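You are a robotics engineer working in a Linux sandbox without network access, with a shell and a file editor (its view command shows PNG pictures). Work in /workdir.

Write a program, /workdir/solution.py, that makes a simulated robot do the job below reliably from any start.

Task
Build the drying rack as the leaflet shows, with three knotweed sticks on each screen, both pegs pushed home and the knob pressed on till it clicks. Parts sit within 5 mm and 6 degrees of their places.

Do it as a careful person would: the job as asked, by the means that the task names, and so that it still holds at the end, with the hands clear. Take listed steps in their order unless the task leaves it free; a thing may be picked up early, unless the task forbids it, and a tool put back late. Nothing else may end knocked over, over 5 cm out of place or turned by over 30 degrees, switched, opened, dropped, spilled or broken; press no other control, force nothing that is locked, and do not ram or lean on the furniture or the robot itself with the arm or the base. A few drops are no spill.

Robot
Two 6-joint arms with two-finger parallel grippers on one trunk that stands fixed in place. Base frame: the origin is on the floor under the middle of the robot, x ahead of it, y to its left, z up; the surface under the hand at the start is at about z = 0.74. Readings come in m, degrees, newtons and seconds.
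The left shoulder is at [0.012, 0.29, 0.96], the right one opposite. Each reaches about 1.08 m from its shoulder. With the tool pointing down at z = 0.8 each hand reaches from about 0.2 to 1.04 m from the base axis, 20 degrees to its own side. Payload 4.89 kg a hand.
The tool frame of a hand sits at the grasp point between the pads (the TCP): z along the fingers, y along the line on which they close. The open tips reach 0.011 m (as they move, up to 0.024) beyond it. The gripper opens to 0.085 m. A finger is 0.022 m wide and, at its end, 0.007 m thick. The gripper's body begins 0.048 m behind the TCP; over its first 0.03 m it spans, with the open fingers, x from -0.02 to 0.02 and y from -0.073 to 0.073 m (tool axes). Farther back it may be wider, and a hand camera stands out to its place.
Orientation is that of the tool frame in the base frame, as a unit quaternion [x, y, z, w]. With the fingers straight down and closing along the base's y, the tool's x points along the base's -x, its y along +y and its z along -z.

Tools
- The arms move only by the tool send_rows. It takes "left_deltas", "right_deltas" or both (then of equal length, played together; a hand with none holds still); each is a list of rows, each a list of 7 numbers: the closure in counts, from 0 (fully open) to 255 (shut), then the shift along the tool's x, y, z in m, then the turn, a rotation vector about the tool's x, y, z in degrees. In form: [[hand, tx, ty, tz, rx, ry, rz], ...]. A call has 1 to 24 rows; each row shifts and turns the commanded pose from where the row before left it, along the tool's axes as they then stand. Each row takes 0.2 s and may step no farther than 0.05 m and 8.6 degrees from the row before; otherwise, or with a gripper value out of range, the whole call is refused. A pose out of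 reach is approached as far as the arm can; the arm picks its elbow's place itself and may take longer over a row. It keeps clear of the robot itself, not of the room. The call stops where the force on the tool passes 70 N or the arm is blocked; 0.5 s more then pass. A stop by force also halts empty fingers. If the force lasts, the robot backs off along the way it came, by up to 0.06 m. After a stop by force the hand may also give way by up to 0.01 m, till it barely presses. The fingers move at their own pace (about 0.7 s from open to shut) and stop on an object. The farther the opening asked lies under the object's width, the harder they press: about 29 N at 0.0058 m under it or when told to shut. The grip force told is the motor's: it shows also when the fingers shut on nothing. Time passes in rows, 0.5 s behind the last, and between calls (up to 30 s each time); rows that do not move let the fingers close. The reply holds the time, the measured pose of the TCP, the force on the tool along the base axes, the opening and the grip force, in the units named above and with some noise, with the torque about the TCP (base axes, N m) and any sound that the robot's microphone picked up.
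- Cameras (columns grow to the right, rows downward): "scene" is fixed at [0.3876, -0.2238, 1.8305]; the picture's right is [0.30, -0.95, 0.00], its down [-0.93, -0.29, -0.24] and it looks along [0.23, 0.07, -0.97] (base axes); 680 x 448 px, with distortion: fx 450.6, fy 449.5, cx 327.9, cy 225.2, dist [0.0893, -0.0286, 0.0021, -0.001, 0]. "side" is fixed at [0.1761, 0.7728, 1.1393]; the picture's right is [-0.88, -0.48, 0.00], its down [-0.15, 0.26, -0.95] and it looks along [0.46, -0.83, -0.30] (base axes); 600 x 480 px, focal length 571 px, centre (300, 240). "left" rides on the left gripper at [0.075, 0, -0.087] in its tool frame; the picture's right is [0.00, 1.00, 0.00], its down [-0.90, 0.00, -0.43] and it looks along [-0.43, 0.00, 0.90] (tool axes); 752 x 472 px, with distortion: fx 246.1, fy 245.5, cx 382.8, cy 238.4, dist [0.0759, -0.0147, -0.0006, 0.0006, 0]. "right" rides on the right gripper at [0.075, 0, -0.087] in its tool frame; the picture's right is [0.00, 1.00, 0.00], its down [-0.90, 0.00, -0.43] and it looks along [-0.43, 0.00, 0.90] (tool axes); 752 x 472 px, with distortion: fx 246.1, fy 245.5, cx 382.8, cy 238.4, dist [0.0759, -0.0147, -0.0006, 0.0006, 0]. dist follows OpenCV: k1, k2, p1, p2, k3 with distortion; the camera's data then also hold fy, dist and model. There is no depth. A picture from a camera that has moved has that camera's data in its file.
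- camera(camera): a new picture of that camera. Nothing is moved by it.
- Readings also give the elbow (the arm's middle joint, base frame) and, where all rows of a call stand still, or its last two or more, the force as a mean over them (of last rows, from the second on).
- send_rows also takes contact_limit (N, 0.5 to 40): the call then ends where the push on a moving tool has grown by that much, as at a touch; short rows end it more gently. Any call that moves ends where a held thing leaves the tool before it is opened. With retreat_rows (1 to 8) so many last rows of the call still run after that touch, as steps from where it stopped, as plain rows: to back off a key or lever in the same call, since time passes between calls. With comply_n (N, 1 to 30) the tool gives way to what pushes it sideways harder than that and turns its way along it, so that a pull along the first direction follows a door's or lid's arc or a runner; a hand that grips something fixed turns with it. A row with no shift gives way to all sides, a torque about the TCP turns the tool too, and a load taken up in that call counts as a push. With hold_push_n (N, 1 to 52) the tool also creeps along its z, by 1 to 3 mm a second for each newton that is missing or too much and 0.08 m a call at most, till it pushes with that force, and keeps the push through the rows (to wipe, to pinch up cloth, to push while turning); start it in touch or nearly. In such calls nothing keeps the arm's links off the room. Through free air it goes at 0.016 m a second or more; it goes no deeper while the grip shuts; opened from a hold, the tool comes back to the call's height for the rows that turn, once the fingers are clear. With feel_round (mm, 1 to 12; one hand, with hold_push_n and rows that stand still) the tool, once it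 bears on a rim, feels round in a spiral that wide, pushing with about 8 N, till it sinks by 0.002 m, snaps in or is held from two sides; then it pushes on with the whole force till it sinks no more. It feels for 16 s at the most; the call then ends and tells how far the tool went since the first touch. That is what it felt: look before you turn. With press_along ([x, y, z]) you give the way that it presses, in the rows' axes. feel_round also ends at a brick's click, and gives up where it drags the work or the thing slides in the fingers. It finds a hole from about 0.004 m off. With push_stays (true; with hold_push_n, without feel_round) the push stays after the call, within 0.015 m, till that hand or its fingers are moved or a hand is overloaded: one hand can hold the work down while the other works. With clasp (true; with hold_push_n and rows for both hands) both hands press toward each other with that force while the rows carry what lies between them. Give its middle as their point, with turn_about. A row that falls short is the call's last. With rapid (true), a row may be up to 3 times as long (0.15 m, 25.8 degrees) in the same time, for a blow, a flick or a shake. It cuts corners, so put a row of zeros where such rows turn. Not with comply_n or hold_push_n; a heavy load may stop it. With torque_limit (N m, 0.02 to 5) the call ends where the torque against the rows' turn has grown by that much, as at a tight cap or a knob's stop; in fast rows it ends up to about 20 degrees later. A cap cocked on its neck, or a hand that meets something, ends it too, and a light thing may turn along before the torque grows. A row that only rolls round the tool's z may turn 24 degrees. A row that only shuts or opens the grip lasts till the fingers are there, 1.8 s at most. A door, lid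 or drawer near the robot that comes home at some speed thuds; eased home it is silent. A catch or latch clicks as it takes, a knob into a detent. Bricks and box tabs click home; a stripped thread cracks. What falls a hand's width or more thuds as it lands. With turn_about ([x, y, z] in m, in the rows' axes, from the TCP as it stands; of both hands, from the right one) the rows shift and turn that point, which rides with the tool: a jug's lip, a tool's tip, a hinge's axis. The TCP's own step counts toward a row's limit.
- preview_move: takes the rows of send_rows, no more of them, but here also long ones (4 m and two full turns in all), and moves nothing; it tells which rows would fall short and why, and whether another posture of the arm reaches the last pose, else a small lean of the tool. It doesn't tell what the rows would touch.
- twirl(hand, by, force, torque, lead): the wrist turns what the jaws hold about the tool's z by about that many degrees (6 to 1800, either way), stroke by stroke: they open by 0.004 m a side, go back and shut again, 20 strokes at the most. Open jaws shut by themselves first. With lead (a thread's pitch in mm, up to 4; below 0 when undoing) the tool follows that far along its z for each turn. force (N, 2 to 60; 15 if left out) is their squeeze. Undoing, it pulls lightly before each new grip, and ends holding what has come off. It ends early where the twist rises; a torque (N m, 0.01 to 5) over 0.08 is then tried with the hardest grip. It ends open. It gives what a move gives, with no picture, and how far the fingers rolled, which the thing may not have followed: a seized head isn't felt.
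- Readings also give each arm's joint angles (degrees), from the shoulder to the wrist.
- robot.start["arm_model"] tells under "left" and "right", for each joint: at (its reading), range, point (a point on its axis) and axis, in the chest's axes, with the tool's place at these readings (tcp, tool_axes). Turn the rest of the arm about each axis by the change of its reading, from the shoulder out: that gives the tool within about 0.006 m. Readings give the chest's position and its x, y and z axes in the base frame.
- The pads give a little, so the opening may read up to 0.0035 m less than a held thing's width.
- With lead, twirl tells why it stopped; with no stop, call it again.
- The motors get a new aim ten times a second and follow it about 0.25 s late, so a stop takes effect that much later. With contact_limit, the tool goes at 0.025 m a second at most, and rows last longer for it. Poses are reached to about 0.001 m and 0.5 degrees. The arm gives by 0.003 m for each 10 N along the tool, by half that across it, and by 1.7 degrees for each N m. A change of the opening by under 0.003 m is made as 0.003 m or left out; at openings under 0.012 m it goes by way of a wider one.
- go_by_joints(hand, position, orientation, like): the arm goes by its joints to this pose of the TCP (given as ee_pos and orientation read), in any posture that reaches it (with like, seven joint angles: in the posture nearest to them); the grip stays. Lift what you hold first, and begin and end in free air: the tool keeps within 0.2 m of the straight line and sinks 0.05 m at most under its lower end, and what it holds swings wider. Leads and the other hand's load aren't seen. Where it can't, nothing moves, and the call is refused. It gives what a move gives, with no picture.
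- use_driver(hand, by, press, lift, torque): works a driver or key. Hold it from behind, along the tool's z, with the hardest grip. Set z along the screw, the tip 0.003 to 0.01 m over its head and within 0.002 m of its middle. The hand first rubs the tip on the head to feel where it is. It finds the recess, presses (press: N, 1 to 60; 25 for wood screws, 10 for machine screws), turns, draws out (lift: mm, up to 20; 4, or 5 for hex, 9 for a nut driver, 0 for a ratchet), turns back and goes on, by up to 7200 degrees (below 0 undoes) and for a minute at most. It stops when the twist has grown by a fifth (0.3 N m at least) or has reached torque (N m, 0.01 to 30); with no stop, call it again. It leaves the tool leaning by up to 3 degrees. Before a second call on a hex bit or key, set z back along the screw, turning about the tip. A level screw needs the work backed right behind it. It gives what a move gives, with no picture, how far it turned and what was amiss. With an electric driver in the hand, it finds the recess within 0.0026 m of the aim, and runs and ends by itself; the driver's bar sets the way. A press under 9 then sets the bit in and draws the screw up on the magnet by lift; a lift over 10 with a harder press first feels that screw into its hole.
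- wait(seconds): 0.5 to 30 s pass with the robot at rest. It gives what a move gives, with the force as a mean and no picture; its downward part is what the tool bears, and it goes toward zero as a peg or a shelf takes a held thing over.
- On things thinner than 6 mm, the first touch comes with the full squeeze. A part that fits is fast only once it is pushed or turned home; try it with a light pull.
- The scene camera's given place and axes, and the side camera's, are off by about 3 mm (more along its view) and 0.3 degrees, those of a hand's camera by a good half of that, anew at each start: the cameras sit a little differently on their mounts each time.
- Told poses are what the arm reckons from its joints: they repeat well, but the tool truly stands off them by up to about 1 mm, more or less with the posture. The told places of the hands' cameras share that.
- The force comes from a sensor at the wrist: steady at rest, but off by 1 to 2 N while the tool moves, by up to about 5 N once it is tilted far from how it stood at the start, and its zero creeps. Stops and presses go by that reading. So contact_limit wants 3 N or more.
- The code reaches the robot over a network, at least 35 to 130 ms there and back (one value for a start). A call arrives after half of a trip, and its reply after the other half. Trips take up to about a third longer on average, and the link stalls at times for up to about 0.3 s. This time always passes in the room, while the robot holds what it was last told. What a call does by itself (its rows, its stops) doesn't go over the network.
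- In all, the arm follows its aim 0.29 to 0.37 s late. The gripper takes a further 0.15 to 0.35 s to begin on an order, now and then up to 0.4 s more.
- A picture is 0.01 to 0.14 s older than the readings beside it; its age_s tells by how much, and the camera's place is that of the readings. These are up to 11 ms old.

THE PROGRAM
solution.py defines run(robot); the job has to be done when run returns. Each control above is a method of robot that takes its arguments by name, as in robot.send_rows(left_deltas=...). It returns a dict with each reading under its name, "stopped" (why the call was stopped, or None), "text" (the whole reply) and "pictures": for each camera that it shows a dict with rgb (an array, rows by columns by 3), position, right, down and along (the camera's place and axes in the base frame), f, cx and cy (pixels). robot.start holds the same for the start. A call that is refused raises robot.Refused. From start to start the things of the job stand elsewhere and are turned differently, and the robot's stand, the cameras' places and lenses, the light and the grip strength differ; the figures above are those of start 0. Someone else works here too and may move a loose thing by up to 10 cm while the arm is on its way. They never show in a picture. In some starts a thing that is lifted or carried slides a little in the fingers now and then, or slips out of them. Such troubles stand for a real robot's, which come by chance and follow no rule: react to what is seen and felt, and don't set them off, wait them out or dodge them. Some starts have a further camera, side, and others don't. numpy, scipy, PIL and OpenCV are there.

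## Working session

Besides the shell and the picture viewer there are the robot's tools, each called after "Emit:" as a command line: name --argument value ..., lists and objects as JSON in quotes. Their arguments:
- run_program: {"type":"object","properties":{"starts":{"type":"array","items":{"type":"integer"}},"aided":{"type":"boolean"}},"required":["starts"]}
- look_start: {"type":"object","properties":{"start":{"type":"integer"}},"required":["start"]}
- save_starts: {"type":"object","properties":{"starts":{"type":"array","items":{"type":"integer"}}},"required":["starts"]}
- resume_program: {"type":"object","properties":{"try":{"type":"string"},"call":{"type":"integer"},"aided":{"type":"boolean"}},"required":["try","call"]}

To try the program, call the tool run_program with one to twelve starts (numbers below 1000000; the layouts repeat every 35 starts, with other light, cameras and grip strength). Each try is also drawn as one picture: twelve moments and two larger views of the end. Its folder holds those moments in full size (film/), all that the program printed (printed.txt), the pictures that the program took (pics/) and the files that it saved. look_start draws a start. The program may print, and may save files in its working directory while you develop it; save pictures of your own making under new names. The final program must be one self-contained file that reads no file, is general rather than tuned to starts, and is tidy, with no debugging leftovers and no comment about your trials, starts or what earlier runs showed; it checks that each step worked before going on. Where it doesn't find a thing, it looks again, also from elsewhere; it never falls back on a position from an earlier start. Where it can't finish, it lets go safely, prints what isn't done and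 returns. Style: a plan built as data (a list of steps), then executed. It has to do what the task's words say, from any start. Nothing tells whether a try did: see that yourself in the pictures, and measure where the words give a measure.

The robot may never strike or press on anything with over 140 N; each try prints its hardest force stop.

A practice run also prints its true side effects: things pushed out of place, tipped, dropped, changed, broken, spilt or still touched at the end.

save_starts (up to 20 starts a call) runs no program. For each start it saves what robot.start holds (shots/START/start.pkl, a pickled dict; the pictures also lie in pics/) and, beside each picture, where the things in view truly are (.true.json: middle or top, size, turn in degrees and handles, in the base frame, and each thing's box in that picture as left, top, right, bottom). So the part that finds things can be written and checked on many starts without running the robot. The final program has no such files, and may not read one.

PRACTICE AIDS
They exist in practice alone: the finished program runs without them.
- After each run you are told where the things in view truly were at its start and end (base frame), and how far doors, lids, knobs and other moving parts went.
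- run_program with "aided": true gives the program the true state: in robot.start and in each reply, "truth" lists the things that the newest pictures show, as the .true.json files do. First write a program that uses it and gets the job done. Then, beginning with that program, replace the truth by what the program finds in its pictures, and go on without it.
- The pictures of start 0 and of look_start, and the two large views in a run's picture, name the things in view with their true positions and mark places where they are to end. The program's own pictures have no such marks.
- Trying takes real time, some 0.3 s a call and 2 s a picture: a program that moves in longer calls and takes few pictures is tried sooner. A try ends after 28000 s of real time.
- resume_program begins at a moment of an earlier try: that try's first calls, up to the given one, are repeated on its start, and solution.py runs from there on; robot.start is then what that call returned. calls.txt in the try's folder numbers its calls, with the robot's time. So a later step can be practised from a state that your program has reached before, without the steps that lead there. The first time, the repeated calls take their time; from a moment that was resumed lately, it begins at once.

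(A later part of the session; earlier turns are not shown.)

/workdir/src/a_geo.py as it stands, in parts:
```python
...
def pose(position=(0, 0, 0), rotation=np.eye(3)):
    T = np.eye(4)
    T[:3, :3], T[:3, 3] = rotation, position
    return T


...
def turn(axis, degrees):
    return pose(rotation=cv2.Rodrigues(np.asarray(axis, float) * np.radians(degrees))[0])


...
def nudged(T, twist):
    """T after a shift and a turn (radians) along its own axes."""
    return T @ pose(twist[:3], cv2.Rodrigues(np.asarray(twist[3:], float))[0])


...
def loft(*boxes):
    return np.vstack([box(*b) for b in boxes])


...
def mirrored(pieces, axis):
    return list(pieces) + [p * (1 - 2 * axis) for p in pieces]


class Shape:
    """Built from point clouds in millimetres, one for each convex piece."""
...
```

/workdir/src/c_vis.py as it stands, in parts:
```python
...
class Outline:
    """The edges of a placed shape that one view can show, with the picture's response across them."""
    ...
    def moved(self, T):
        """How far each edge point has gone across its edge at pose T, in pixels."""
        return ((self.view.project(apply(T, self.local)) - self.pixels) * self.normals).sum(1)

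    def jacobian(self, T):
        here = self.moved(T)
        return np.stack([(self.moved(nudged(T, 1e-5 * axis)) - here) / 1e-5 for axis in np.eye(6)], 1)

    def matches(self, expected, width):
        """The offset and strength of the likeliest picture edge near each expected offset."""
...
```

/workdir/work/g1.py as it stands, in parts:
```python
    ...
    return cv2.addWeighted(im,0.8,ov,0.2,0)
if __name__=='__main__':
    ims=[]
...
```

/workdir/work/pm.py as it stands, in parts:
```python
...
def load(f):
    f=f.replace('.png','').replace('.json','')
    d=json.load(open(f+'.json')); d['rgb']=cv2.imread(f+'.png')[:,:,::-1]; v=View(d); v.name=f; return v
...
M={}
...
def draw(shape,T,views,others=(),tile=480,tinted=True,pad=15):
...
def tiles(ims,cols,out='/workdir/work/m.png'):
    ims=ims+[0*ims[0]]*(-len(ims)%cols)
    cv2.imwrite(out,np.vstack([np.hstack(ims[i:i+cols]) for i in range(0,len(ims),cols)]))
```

View /workdir/work/m.png

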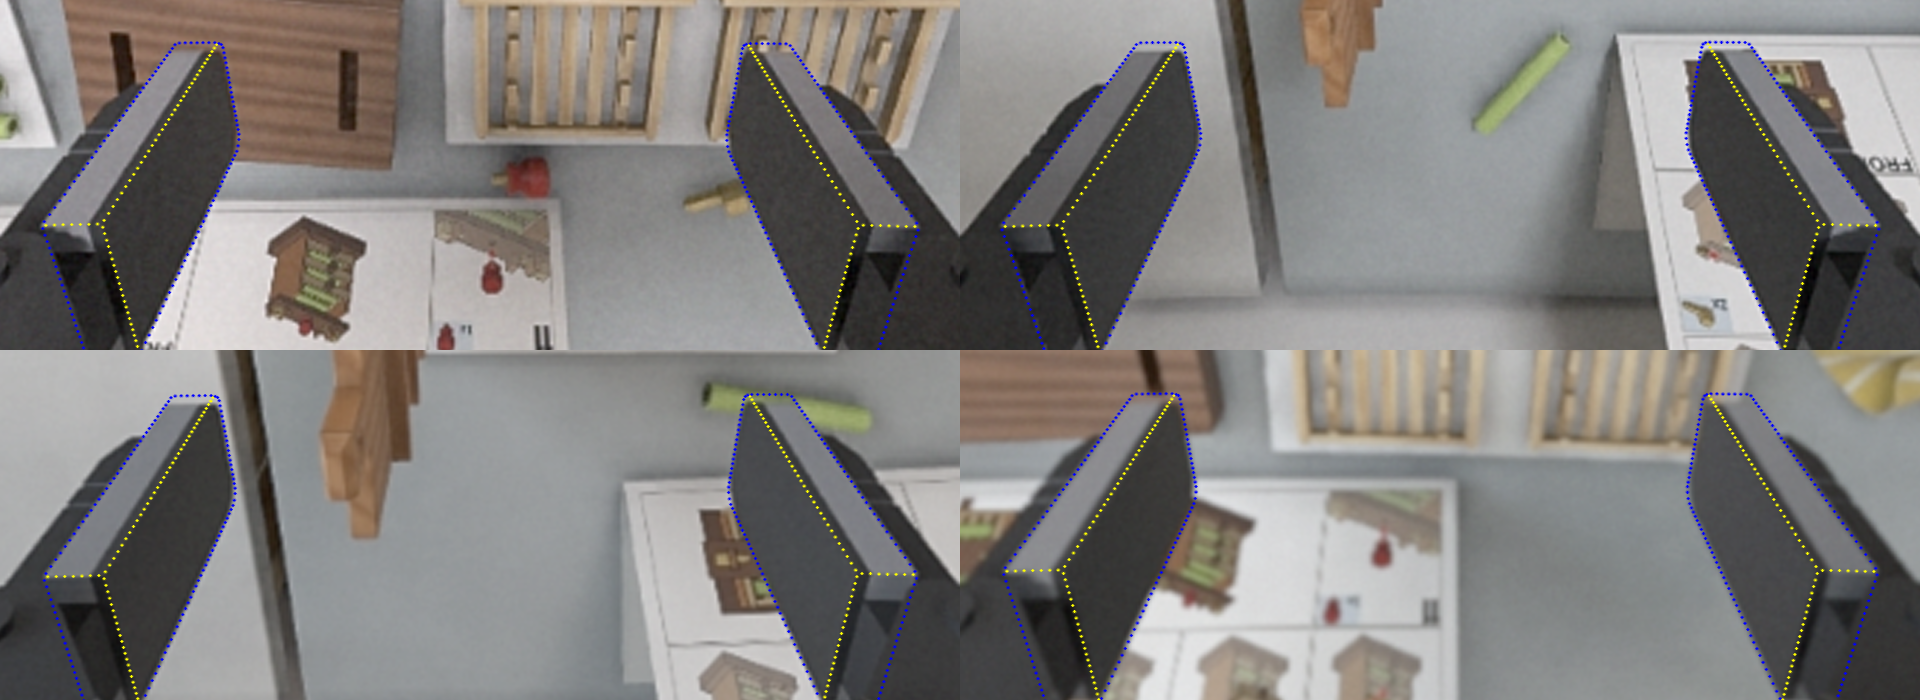

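```bash
cd /workdir/work; cat > cal2.py <<'E'
from pm import *
from scipy.spatial import cKDTree
MOUNT=pose([0.075,0,-0.087],Rotation.from_matrix(np.array([[0,1,0],[-0.9031,0,-0.4294],[-0.4294,0,0.9031]]).T).as_matrix())
def fingers(w=85.2):
    return Shape(mirrored([loft((11,(w/2,w/2+13),(-26,24 if w<60 else 11)),(20,(w/2-5,w/2+25),(-40,-20))),box(20,(0,75),(-90,-35))],Y),5)
def bundle(objs,views,params,free,iters=(2.5,2,1.5,1.2,1,1,.8,.8,.8),camfree=True,cam0=None,psig=1.5):
    # objs: list of [kind,T,viewlist]; views have .hand,.T0
    hands=sorted(set(v.hand for v in views)); cam=cam0 or {h:np.zeros(6) for h in hands}
    names=[(k,n) for k in free for n in params[k]]; p0={x:params[x[0]][x[1]] for x in names}
    for it,w in enumerate(iters):
        for v in views: v.T=nudged(v.T0,cam[v.hand]); v.blockers=[(v.fs,v.T0@inv(MOUNT))]
        sh={k:M[k][1](params[k]) for k in set(o[0] for o in objs)}
        dP={}
        for k,n in names:
            q=dict(params[k]); q[n]+=0.002; s2=M[k][1](q)
            d,i=cKDTree(s2.points).query(sh[k].points); D=(s2.points[i]-sh[k].points)/0.002; D[d>1e-5]=0; dP[k,n]=D
        N=6*len(objs)+6*len(hands)+len(names); H=np.zeros((N,N)); g=np.zeros(N); st=[]
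        for oi,(k,T,vs) in enumerate(objs):
            others=[(sh[o[0]],o[1]) for j,o in enumerate(objs) if j!=oi]
            for v in vs:
                o=Outline(sh[k],T,v,others,2.5*w)
                if len(o.local)<5: continue
                e,s=o.matches(np.zeros(len(o.local)),w); wt=s*np.clip(1-(e/(2*w))**2,0,1)**2
                J=np.zeros((len(e),N)); Jo=o.jacobian(T); J[:,6*oi:6*oi+6]=Jo
                hi=6*len(objs)+6*hands.index(v.hand); T1=v.T
                for a in range(6):
                    v.T=nudged(T1,1e-5*np.eye(6)[a]); J[:,hi+a]=o.moved(T)/1e-5
                v.T=T1
                for j,x in enumerate(names):
                    if x[0]==k: J[:,N-len(names)+j]=(Jo[:,:3]*dP[x][o.index]).sum(1)
                H+=J.T@(J*wt[:,None]); g+=J.T@(wt*e); st.append((k,v.name[-9:],round(wt.mean(),2),round(float(np.sqrt((wt*e*e).sum()/wt.sum())),2)))
        for oi in range(len(objs)): H[6*oi:6*oi+6,6*oi:6*oi+6]+=np.diag([1e5]*3+[1e3]*3)
        for h in hands:
            hi=6*len(objs)+6*hands.index(h); L=np.array([1/0.0015**2]*3+[1/0.002**2]*3)*(1 if camfree else 1e8)
            H[hi:hi+6,hi:hi+6]+=np.diag(L); g[hi:hi+6]-=L*cam[h]*camfree
        for j,x in enumerate(names):
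            i=N-len(names)+j; H[i,i]+=1/psig**2*4; g[i]-=(params[x[0]][x[1]]-p0[x])/psig**2*4
        d=np.linalg.solve(H,g); C=np.sqrt(np.diag(np.linalg.inv(H)))
        for oi,o in enumerate(objs): o[1]=nudged(o[1],d[6*oi:6*oi+6])
        for h in hands: hi=6*len(objs)+6*hands.index(h); cam[h]=cam[h]+d[hi:hi+6]
        for j,x in enumerate(names): params[x[0]][x[1]]+=d[N-len(names)+j]
    for h in hands: print(h,(np.r_[MOUNT[:3,:3]@cam[h][:3]*1e3,np.degrees(cam[h][3:])]).round(2))
    for k in free: print(k,{n:f'{params[k][n]:.1f}'+('?' if C[N-len(names)+names.index((k,n))]>0.35 else '') for n in params[k]})
    for k,T,_ in objs: print(k,(T[:3,3]*1e3).round(1),Rotation.from_matrix(T[:3,:3]).as_euler('ZYX',degrees=True).round(1))
    print('rms',np.mean([s[3] for s in st]),'score',np.mean([s[2] for s in st]))
    return sh,cam,st
F85=fingers(); F35=fingers(35)
def L(run,n,fs=F85):
    v=load(glob.glob(f'/workdir/runs/{run}_start0/pics/{n:03d}_*.png')[0]); v.hand='left' if 'left' in v.name else 'right'; v.T0=v.T; v.fs=fs; v.blockers=[(fs,v.T@inv(MOUNT))]; return v
def at(x,y,z,yaw): return pose([x,y,z])@turn(Z,yaw)
if __name__=='__main__':
    P={k:dict(M[k][0]) for k in M}
    l={n:L('004',n) for n in (3,6,8,11,13,16,18,21,23,26,28)}; l.update({n:L('008',n,F35) for n in (63,66,69,73,75,78)})
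    r={n:L('004',n) for n in (32,35,37,39,42,44,47,50,52,56,58)}
    g=lambda d,*a:[d[i] for i in a]
    objs=[['base',at(.741,-.054,.772,-96),g(l,26,28,8,3,6)],['screen',at(.742,.15,.749,-90),g(l,3,6,8,11,13)],
      ['peg',at(.585,.304,.753,120),g(l,18,21,23,63,66,69)],['peg',at(.856,.266,.744,-84),g(l,6,11,13,73)],
      ['knob',pose([.835,.112,.7505])@turn(X,-83),g(l,8,11,13,16,75,78)],
      ['side',at(.585,-.44,.775,-90),g(r,39,42,44,47,50,52)],['side',at(.735,-.44,.775,90),g(r,35,37,32)],['rail',at(.619,-.366,.749,179),g(r,32,42,44,47,56)],
      ['stick',at(.597,-.255,.757,90),g(r,32,47,56,58)]]
    for o in objs:
        f=fit(M[o[0]][1](P[o[0]]),o[1],o[2],doubt=(4,4,2,1,1,6)); o[1]=f.T; print(o[0],round(f.score,2),end=' ')
    sh,cam,st=bundle(objs,list(l.values())+list(r.values()),P,['base','screen','peg','knob','side','rail','stick'])
    ims=[]
    for i,vs in ((1,(0,1,2,3)),(2,(0,2,3)),(4,(1,3)),(5,(0,4)),(7,(4,))): ims+=draw(sh[objs[i][0]],objs[i][1],[objs[i][2][j] for j in vs])
    tiles(ims,4)
    import pickle; pickle.dump((P,[o[:2] for o in objs],cam),open('cal2.pkl','wb'))
    p,mk=M['pads']
    for v in (l[3],l[6],l[18],l[26],r[35],r[37],r[44]):
        v.T=MOUNT; v.blockers=[]; f=fit(mk(p),np.eye(4),[v],doubt=(1.5,1.5,1.5,.1,.1,.1),tinted=False); print(v.hand,((inv(f.T)@MOUNT)[:3,3]-MOUNT[:3,3]).round(5)*1e3)
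E
time python3 cal2.py
```

```text
base 0.47 screen 0.32 peg 0.38 peg 0.51 knob 0.4 side 0.44 side 0.37 rail 0.48 stick 0.56 left [-0.23  0.6   2.2  -0.11 -0.06 -0.01]
right [ 0.95  0.8   2.88 -0.22 -0.1   0.1 ]
base {'sx': '66.1', 'sw': '5.7', 'sl': '30.7'}
screen {'b0': '-61.1', 'b1': '-55.8', 'pw': '7.4', 'p0': '-78.7', 'pz0': '3.4', 'pz1': '20.7', 'si': '51.8', 'so': '59.7', 'st': '45.8?', 'se': '54.9', 'sz0': '0.5', 'sz1': '12.1', 'tp': '1.9', 'tz': '1.9', 'lw': '4.9', 'lp': '18.0', 'r0': '47.1', 'r1': '52.7', 'lz0': '0.6', 'lz1': '4.1', 'cw': '2.8', 'cz': '11.8', 'np': '34.0', 'nw': '8.9', 'ce': '46.5', 'rz': '9.2'}
peg {'hl': '15.2', 'hw': '6.5', 'h0': '-3.6', 'h1': '13.7', 'sw': '3.9', 'sh': '3.9', 's0': '20.3', 's1': '26.2', 'tw': '2.4', 'th': '2.7'}
knob {'pr': '4.0', 'pl': '-10.1', 'pc': '2.9', 'cr': '10.9', 'ch': '2.1?', 'nr': '8.0', 'nz': '8.2', 'hr': '13.8', 'h0': '14.0', 'h1': '25.0', 'tr': '11.7', 't': '27.4'}
side {'H': '141.4', 'bw': '29.9?', 'bz': '-21.4', 'tw': '12.0', 'hw': '4.7', 'h0': '153.1', 'h1': '163.0', 't0': '167.6?', 't1': '172.7', 'tx': '2.6', 'ty': '9.5', 'r0': '15.1', 'pitch': '42.2', 'rx': '13.0', 'rl': '55.1', 'rh': '7.0', 'rc': '2.4', 'rcl': '4.7?'}
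rail {'sx': '66.4', 'sw': '5.8', 'sl': '13.0', 'h': '4.4'}
stick {'r': '8.1', 'l': '48.8'}
base [741.3 -54.9 770.9] [-95.7  -0.1  -0. ]
screen [742.2 149.1 747.8] [-90.   -0.2  -0.1]
peg [584.4 312.  752. ] [118.6  -0.   -0.8]
peg [859.2 264.  742.1] [-66.3  -0.1   1.4]
knob [834.  110.9 754.7] [ -3.6   1.5 -96.4]
side [ 585.3 -441.1  774.3] [-90.1  -0.   -0.1]
side [ 735.5 -441.3  775.2] [90.   0.5  0.1]
rail [ 618.7 -367.6  749.3] [179.1  -0.    1.1]
stick [ 596.8 -256.1  757. ] [90.1  0.9  0.3]
rms 0.3581818181818182 score 0.5888636363636365
left [-0.41  0.76  1.62]
left [-0.47  0.8   1.76]
left [-0.39  0.74  1.63]
left [-0.41  0.75  1.57]
right [-0.92  0.97  2.81]
right [-0.94  0.97  2.84]
right [-0.93  0.96  2.84]
real	0m44.006s
user	0m57.292s
sys	0m0.361s
```

View /workdir/work/m.png

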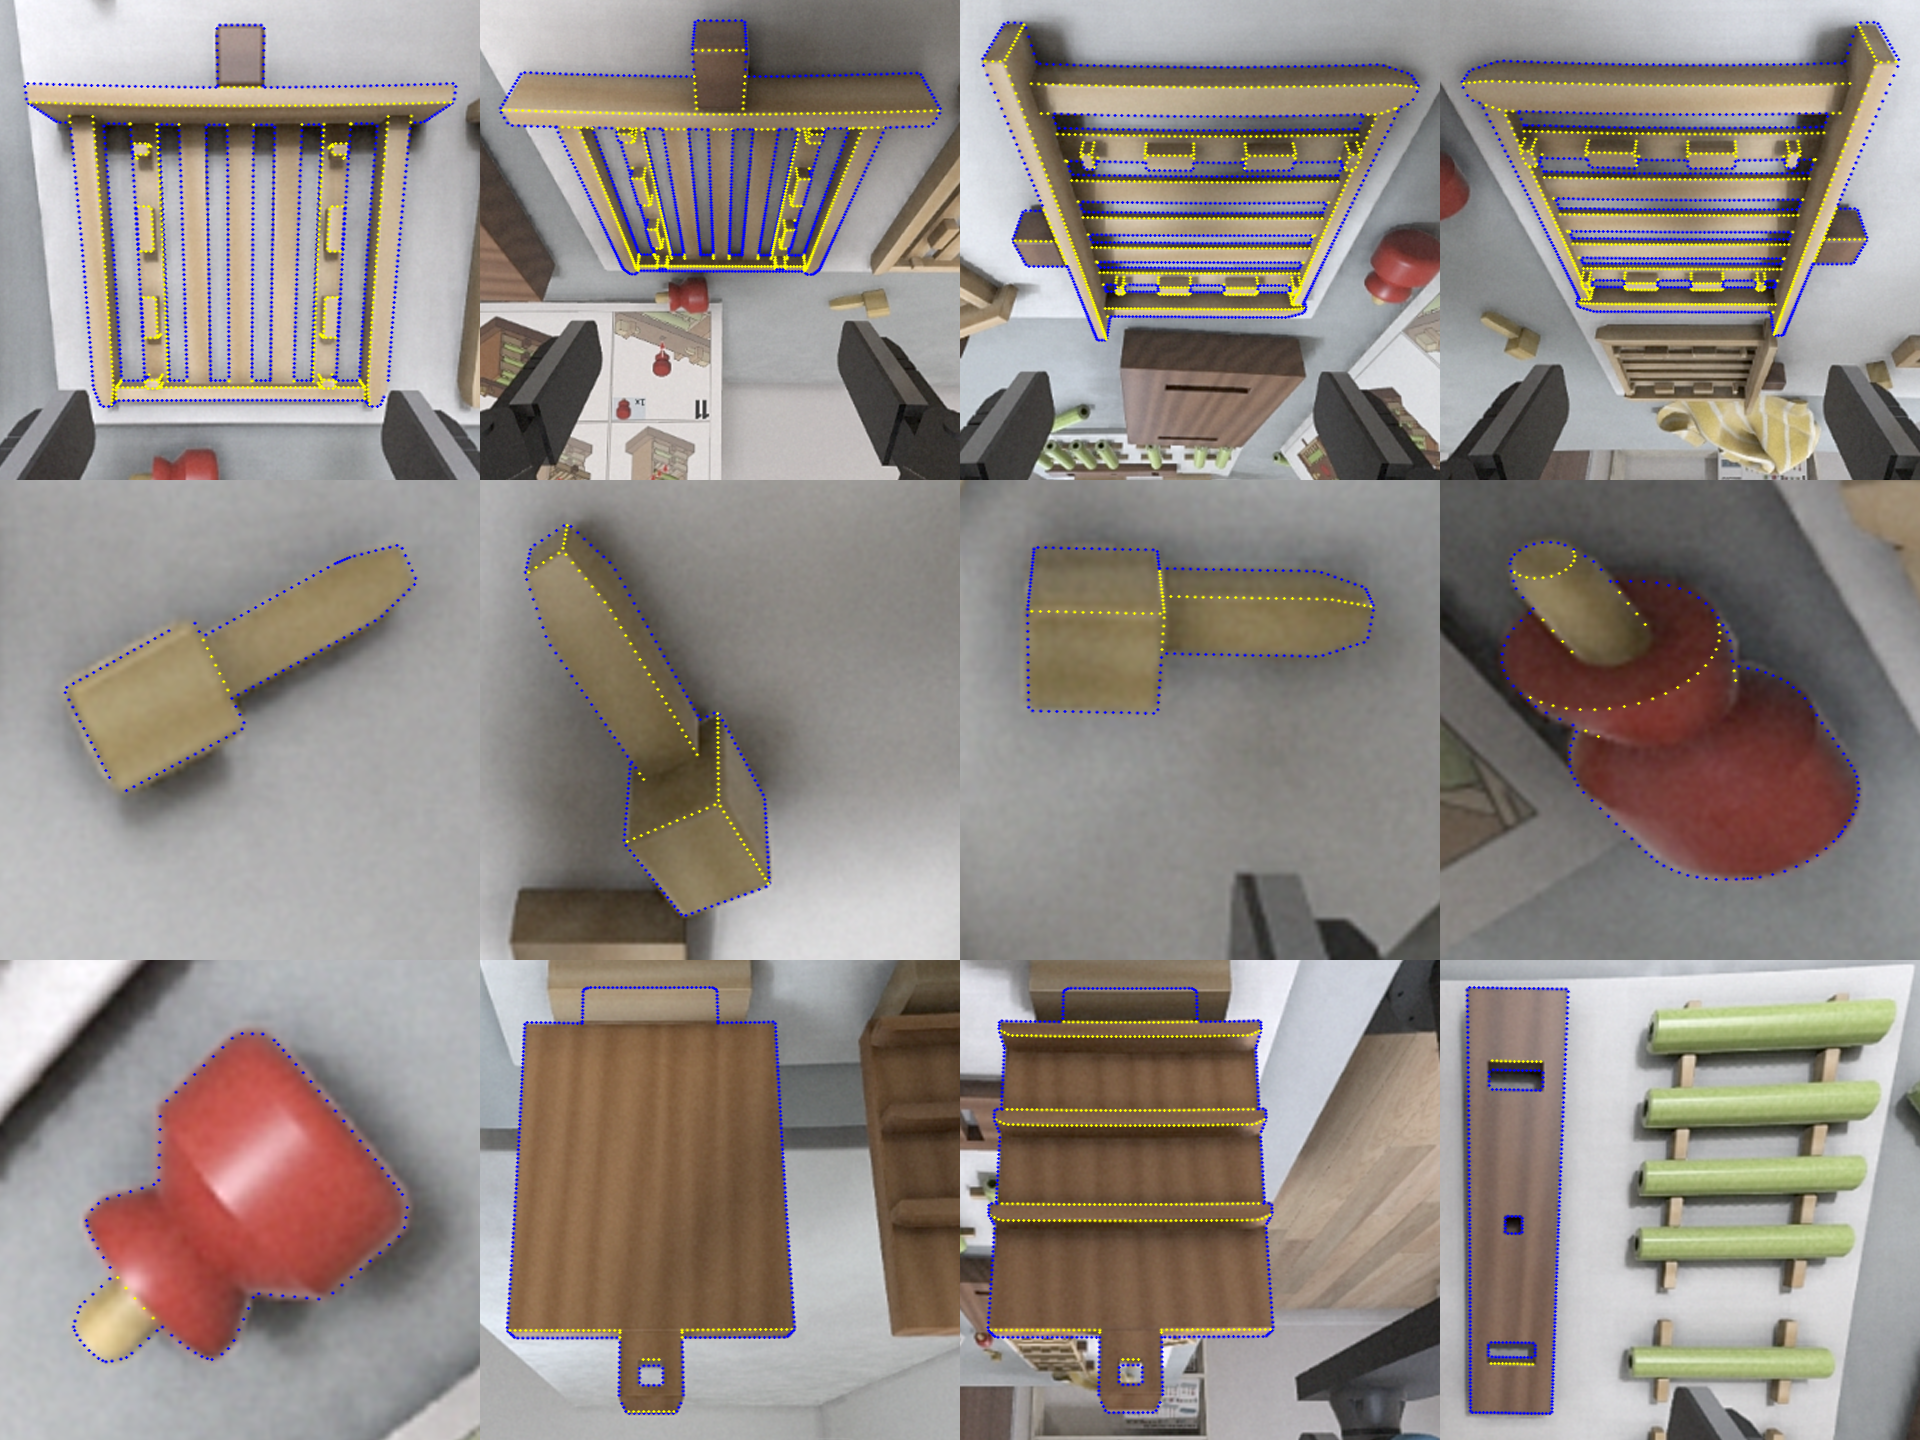

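```bash
cd /workdir; ls -la . src work; wc -l src/* work/*.py
```

```text
.:
total 40
drwxr-xr-x  8 agent agent 4096 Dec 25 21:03 .
drwxr-xr-x 22 root  root  4096 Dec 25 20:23 ..
drwxr-xr-x  2 agent agent 4096 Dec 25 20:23 pics
drwxr-xr-x 18 agent agent 4096 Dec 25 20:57 runs
drwxr-xr-x 45 agent agent 4096 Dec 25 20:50 shots
-rw-r--r--  1 agent agent 2307 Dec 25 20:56 solution.py
drwxr-xr-x  2 agent agent 4096 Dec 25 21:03 src
drwxr-xr-x  3 agent agent 4096 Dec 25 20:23 start0
drwxr-xr-x  3 agent agent 4096 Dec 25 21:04 work

src:
total 28
drwxr-xr-x 2 agent agent 4096 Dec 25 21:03 .
drwxr-xr-x 8 agent agent 4096 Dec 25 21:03 ..
-rw-r--r-- 1 agent agent 6467 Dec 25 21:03 a_geo.py
-rw-r--r-- 1 agent agent 9765 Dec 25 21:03 c_vis.py

work:
total 7992
drwxr-xr-x 3 agent agent    4096 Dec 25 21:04 .
drwxr-xr-x 8 agent agent    4096 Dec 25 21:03 ..
drwxr-xr-x 2 agent agent    4096 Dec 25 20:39 __pycache__
-rw-r--r-- 1 agent agent 1177354 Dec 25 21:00 a.png
-rw-r--r-- 1 agent agent  731733 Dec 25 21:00 b.png
-rw-r--r-- 1 agent agent 2874992 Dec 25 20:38 c.png
-rw-r--r-- 1 agent agent     712 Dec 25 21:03 cal1.py
-rw-r--r-- 1 agent agent    3812 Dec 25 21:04 cal2.pkl
-rw-r--r-- 1 agent agent    5059 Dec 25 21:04 cal2.py
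-rw-r--r-- 1 agent agent    1363 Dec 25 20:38 cam.py
-rw-r--r-- 1 agent agent    1311 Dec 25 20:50 g1.py
-rw-r--r-- 1 agent agent     824 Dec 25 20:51 g2.py
-rw-r--r-- 1 agent agent     527 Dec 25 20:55 g3.py
-rw-r--r-- 1 agent agent 3333419 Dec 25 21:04 m.png
-rw-r--r-- 1 agent agent    2330 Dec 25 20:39 mo.py
-rw-r--r-- 1 agent agent    1023 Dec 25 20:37 mont.py
-rw-r--r-- 1 agent agent    3963 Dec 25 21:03 pm.py
-rw-r--r-- 1 agent agent     977 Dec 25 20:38 tab.py
  171 src/a_geo.py
  188 src/c_vis.py
   12 work/cal1.py
   70 work/cal2.py
   27 work/cam.py
   24 work/g1.py
   12 work/g2.py
    9 work/g3.py
   46 work/mo.py
   19 work/mont.py
   52 work/pm.py
   17 work/tab.py
  647 total
```

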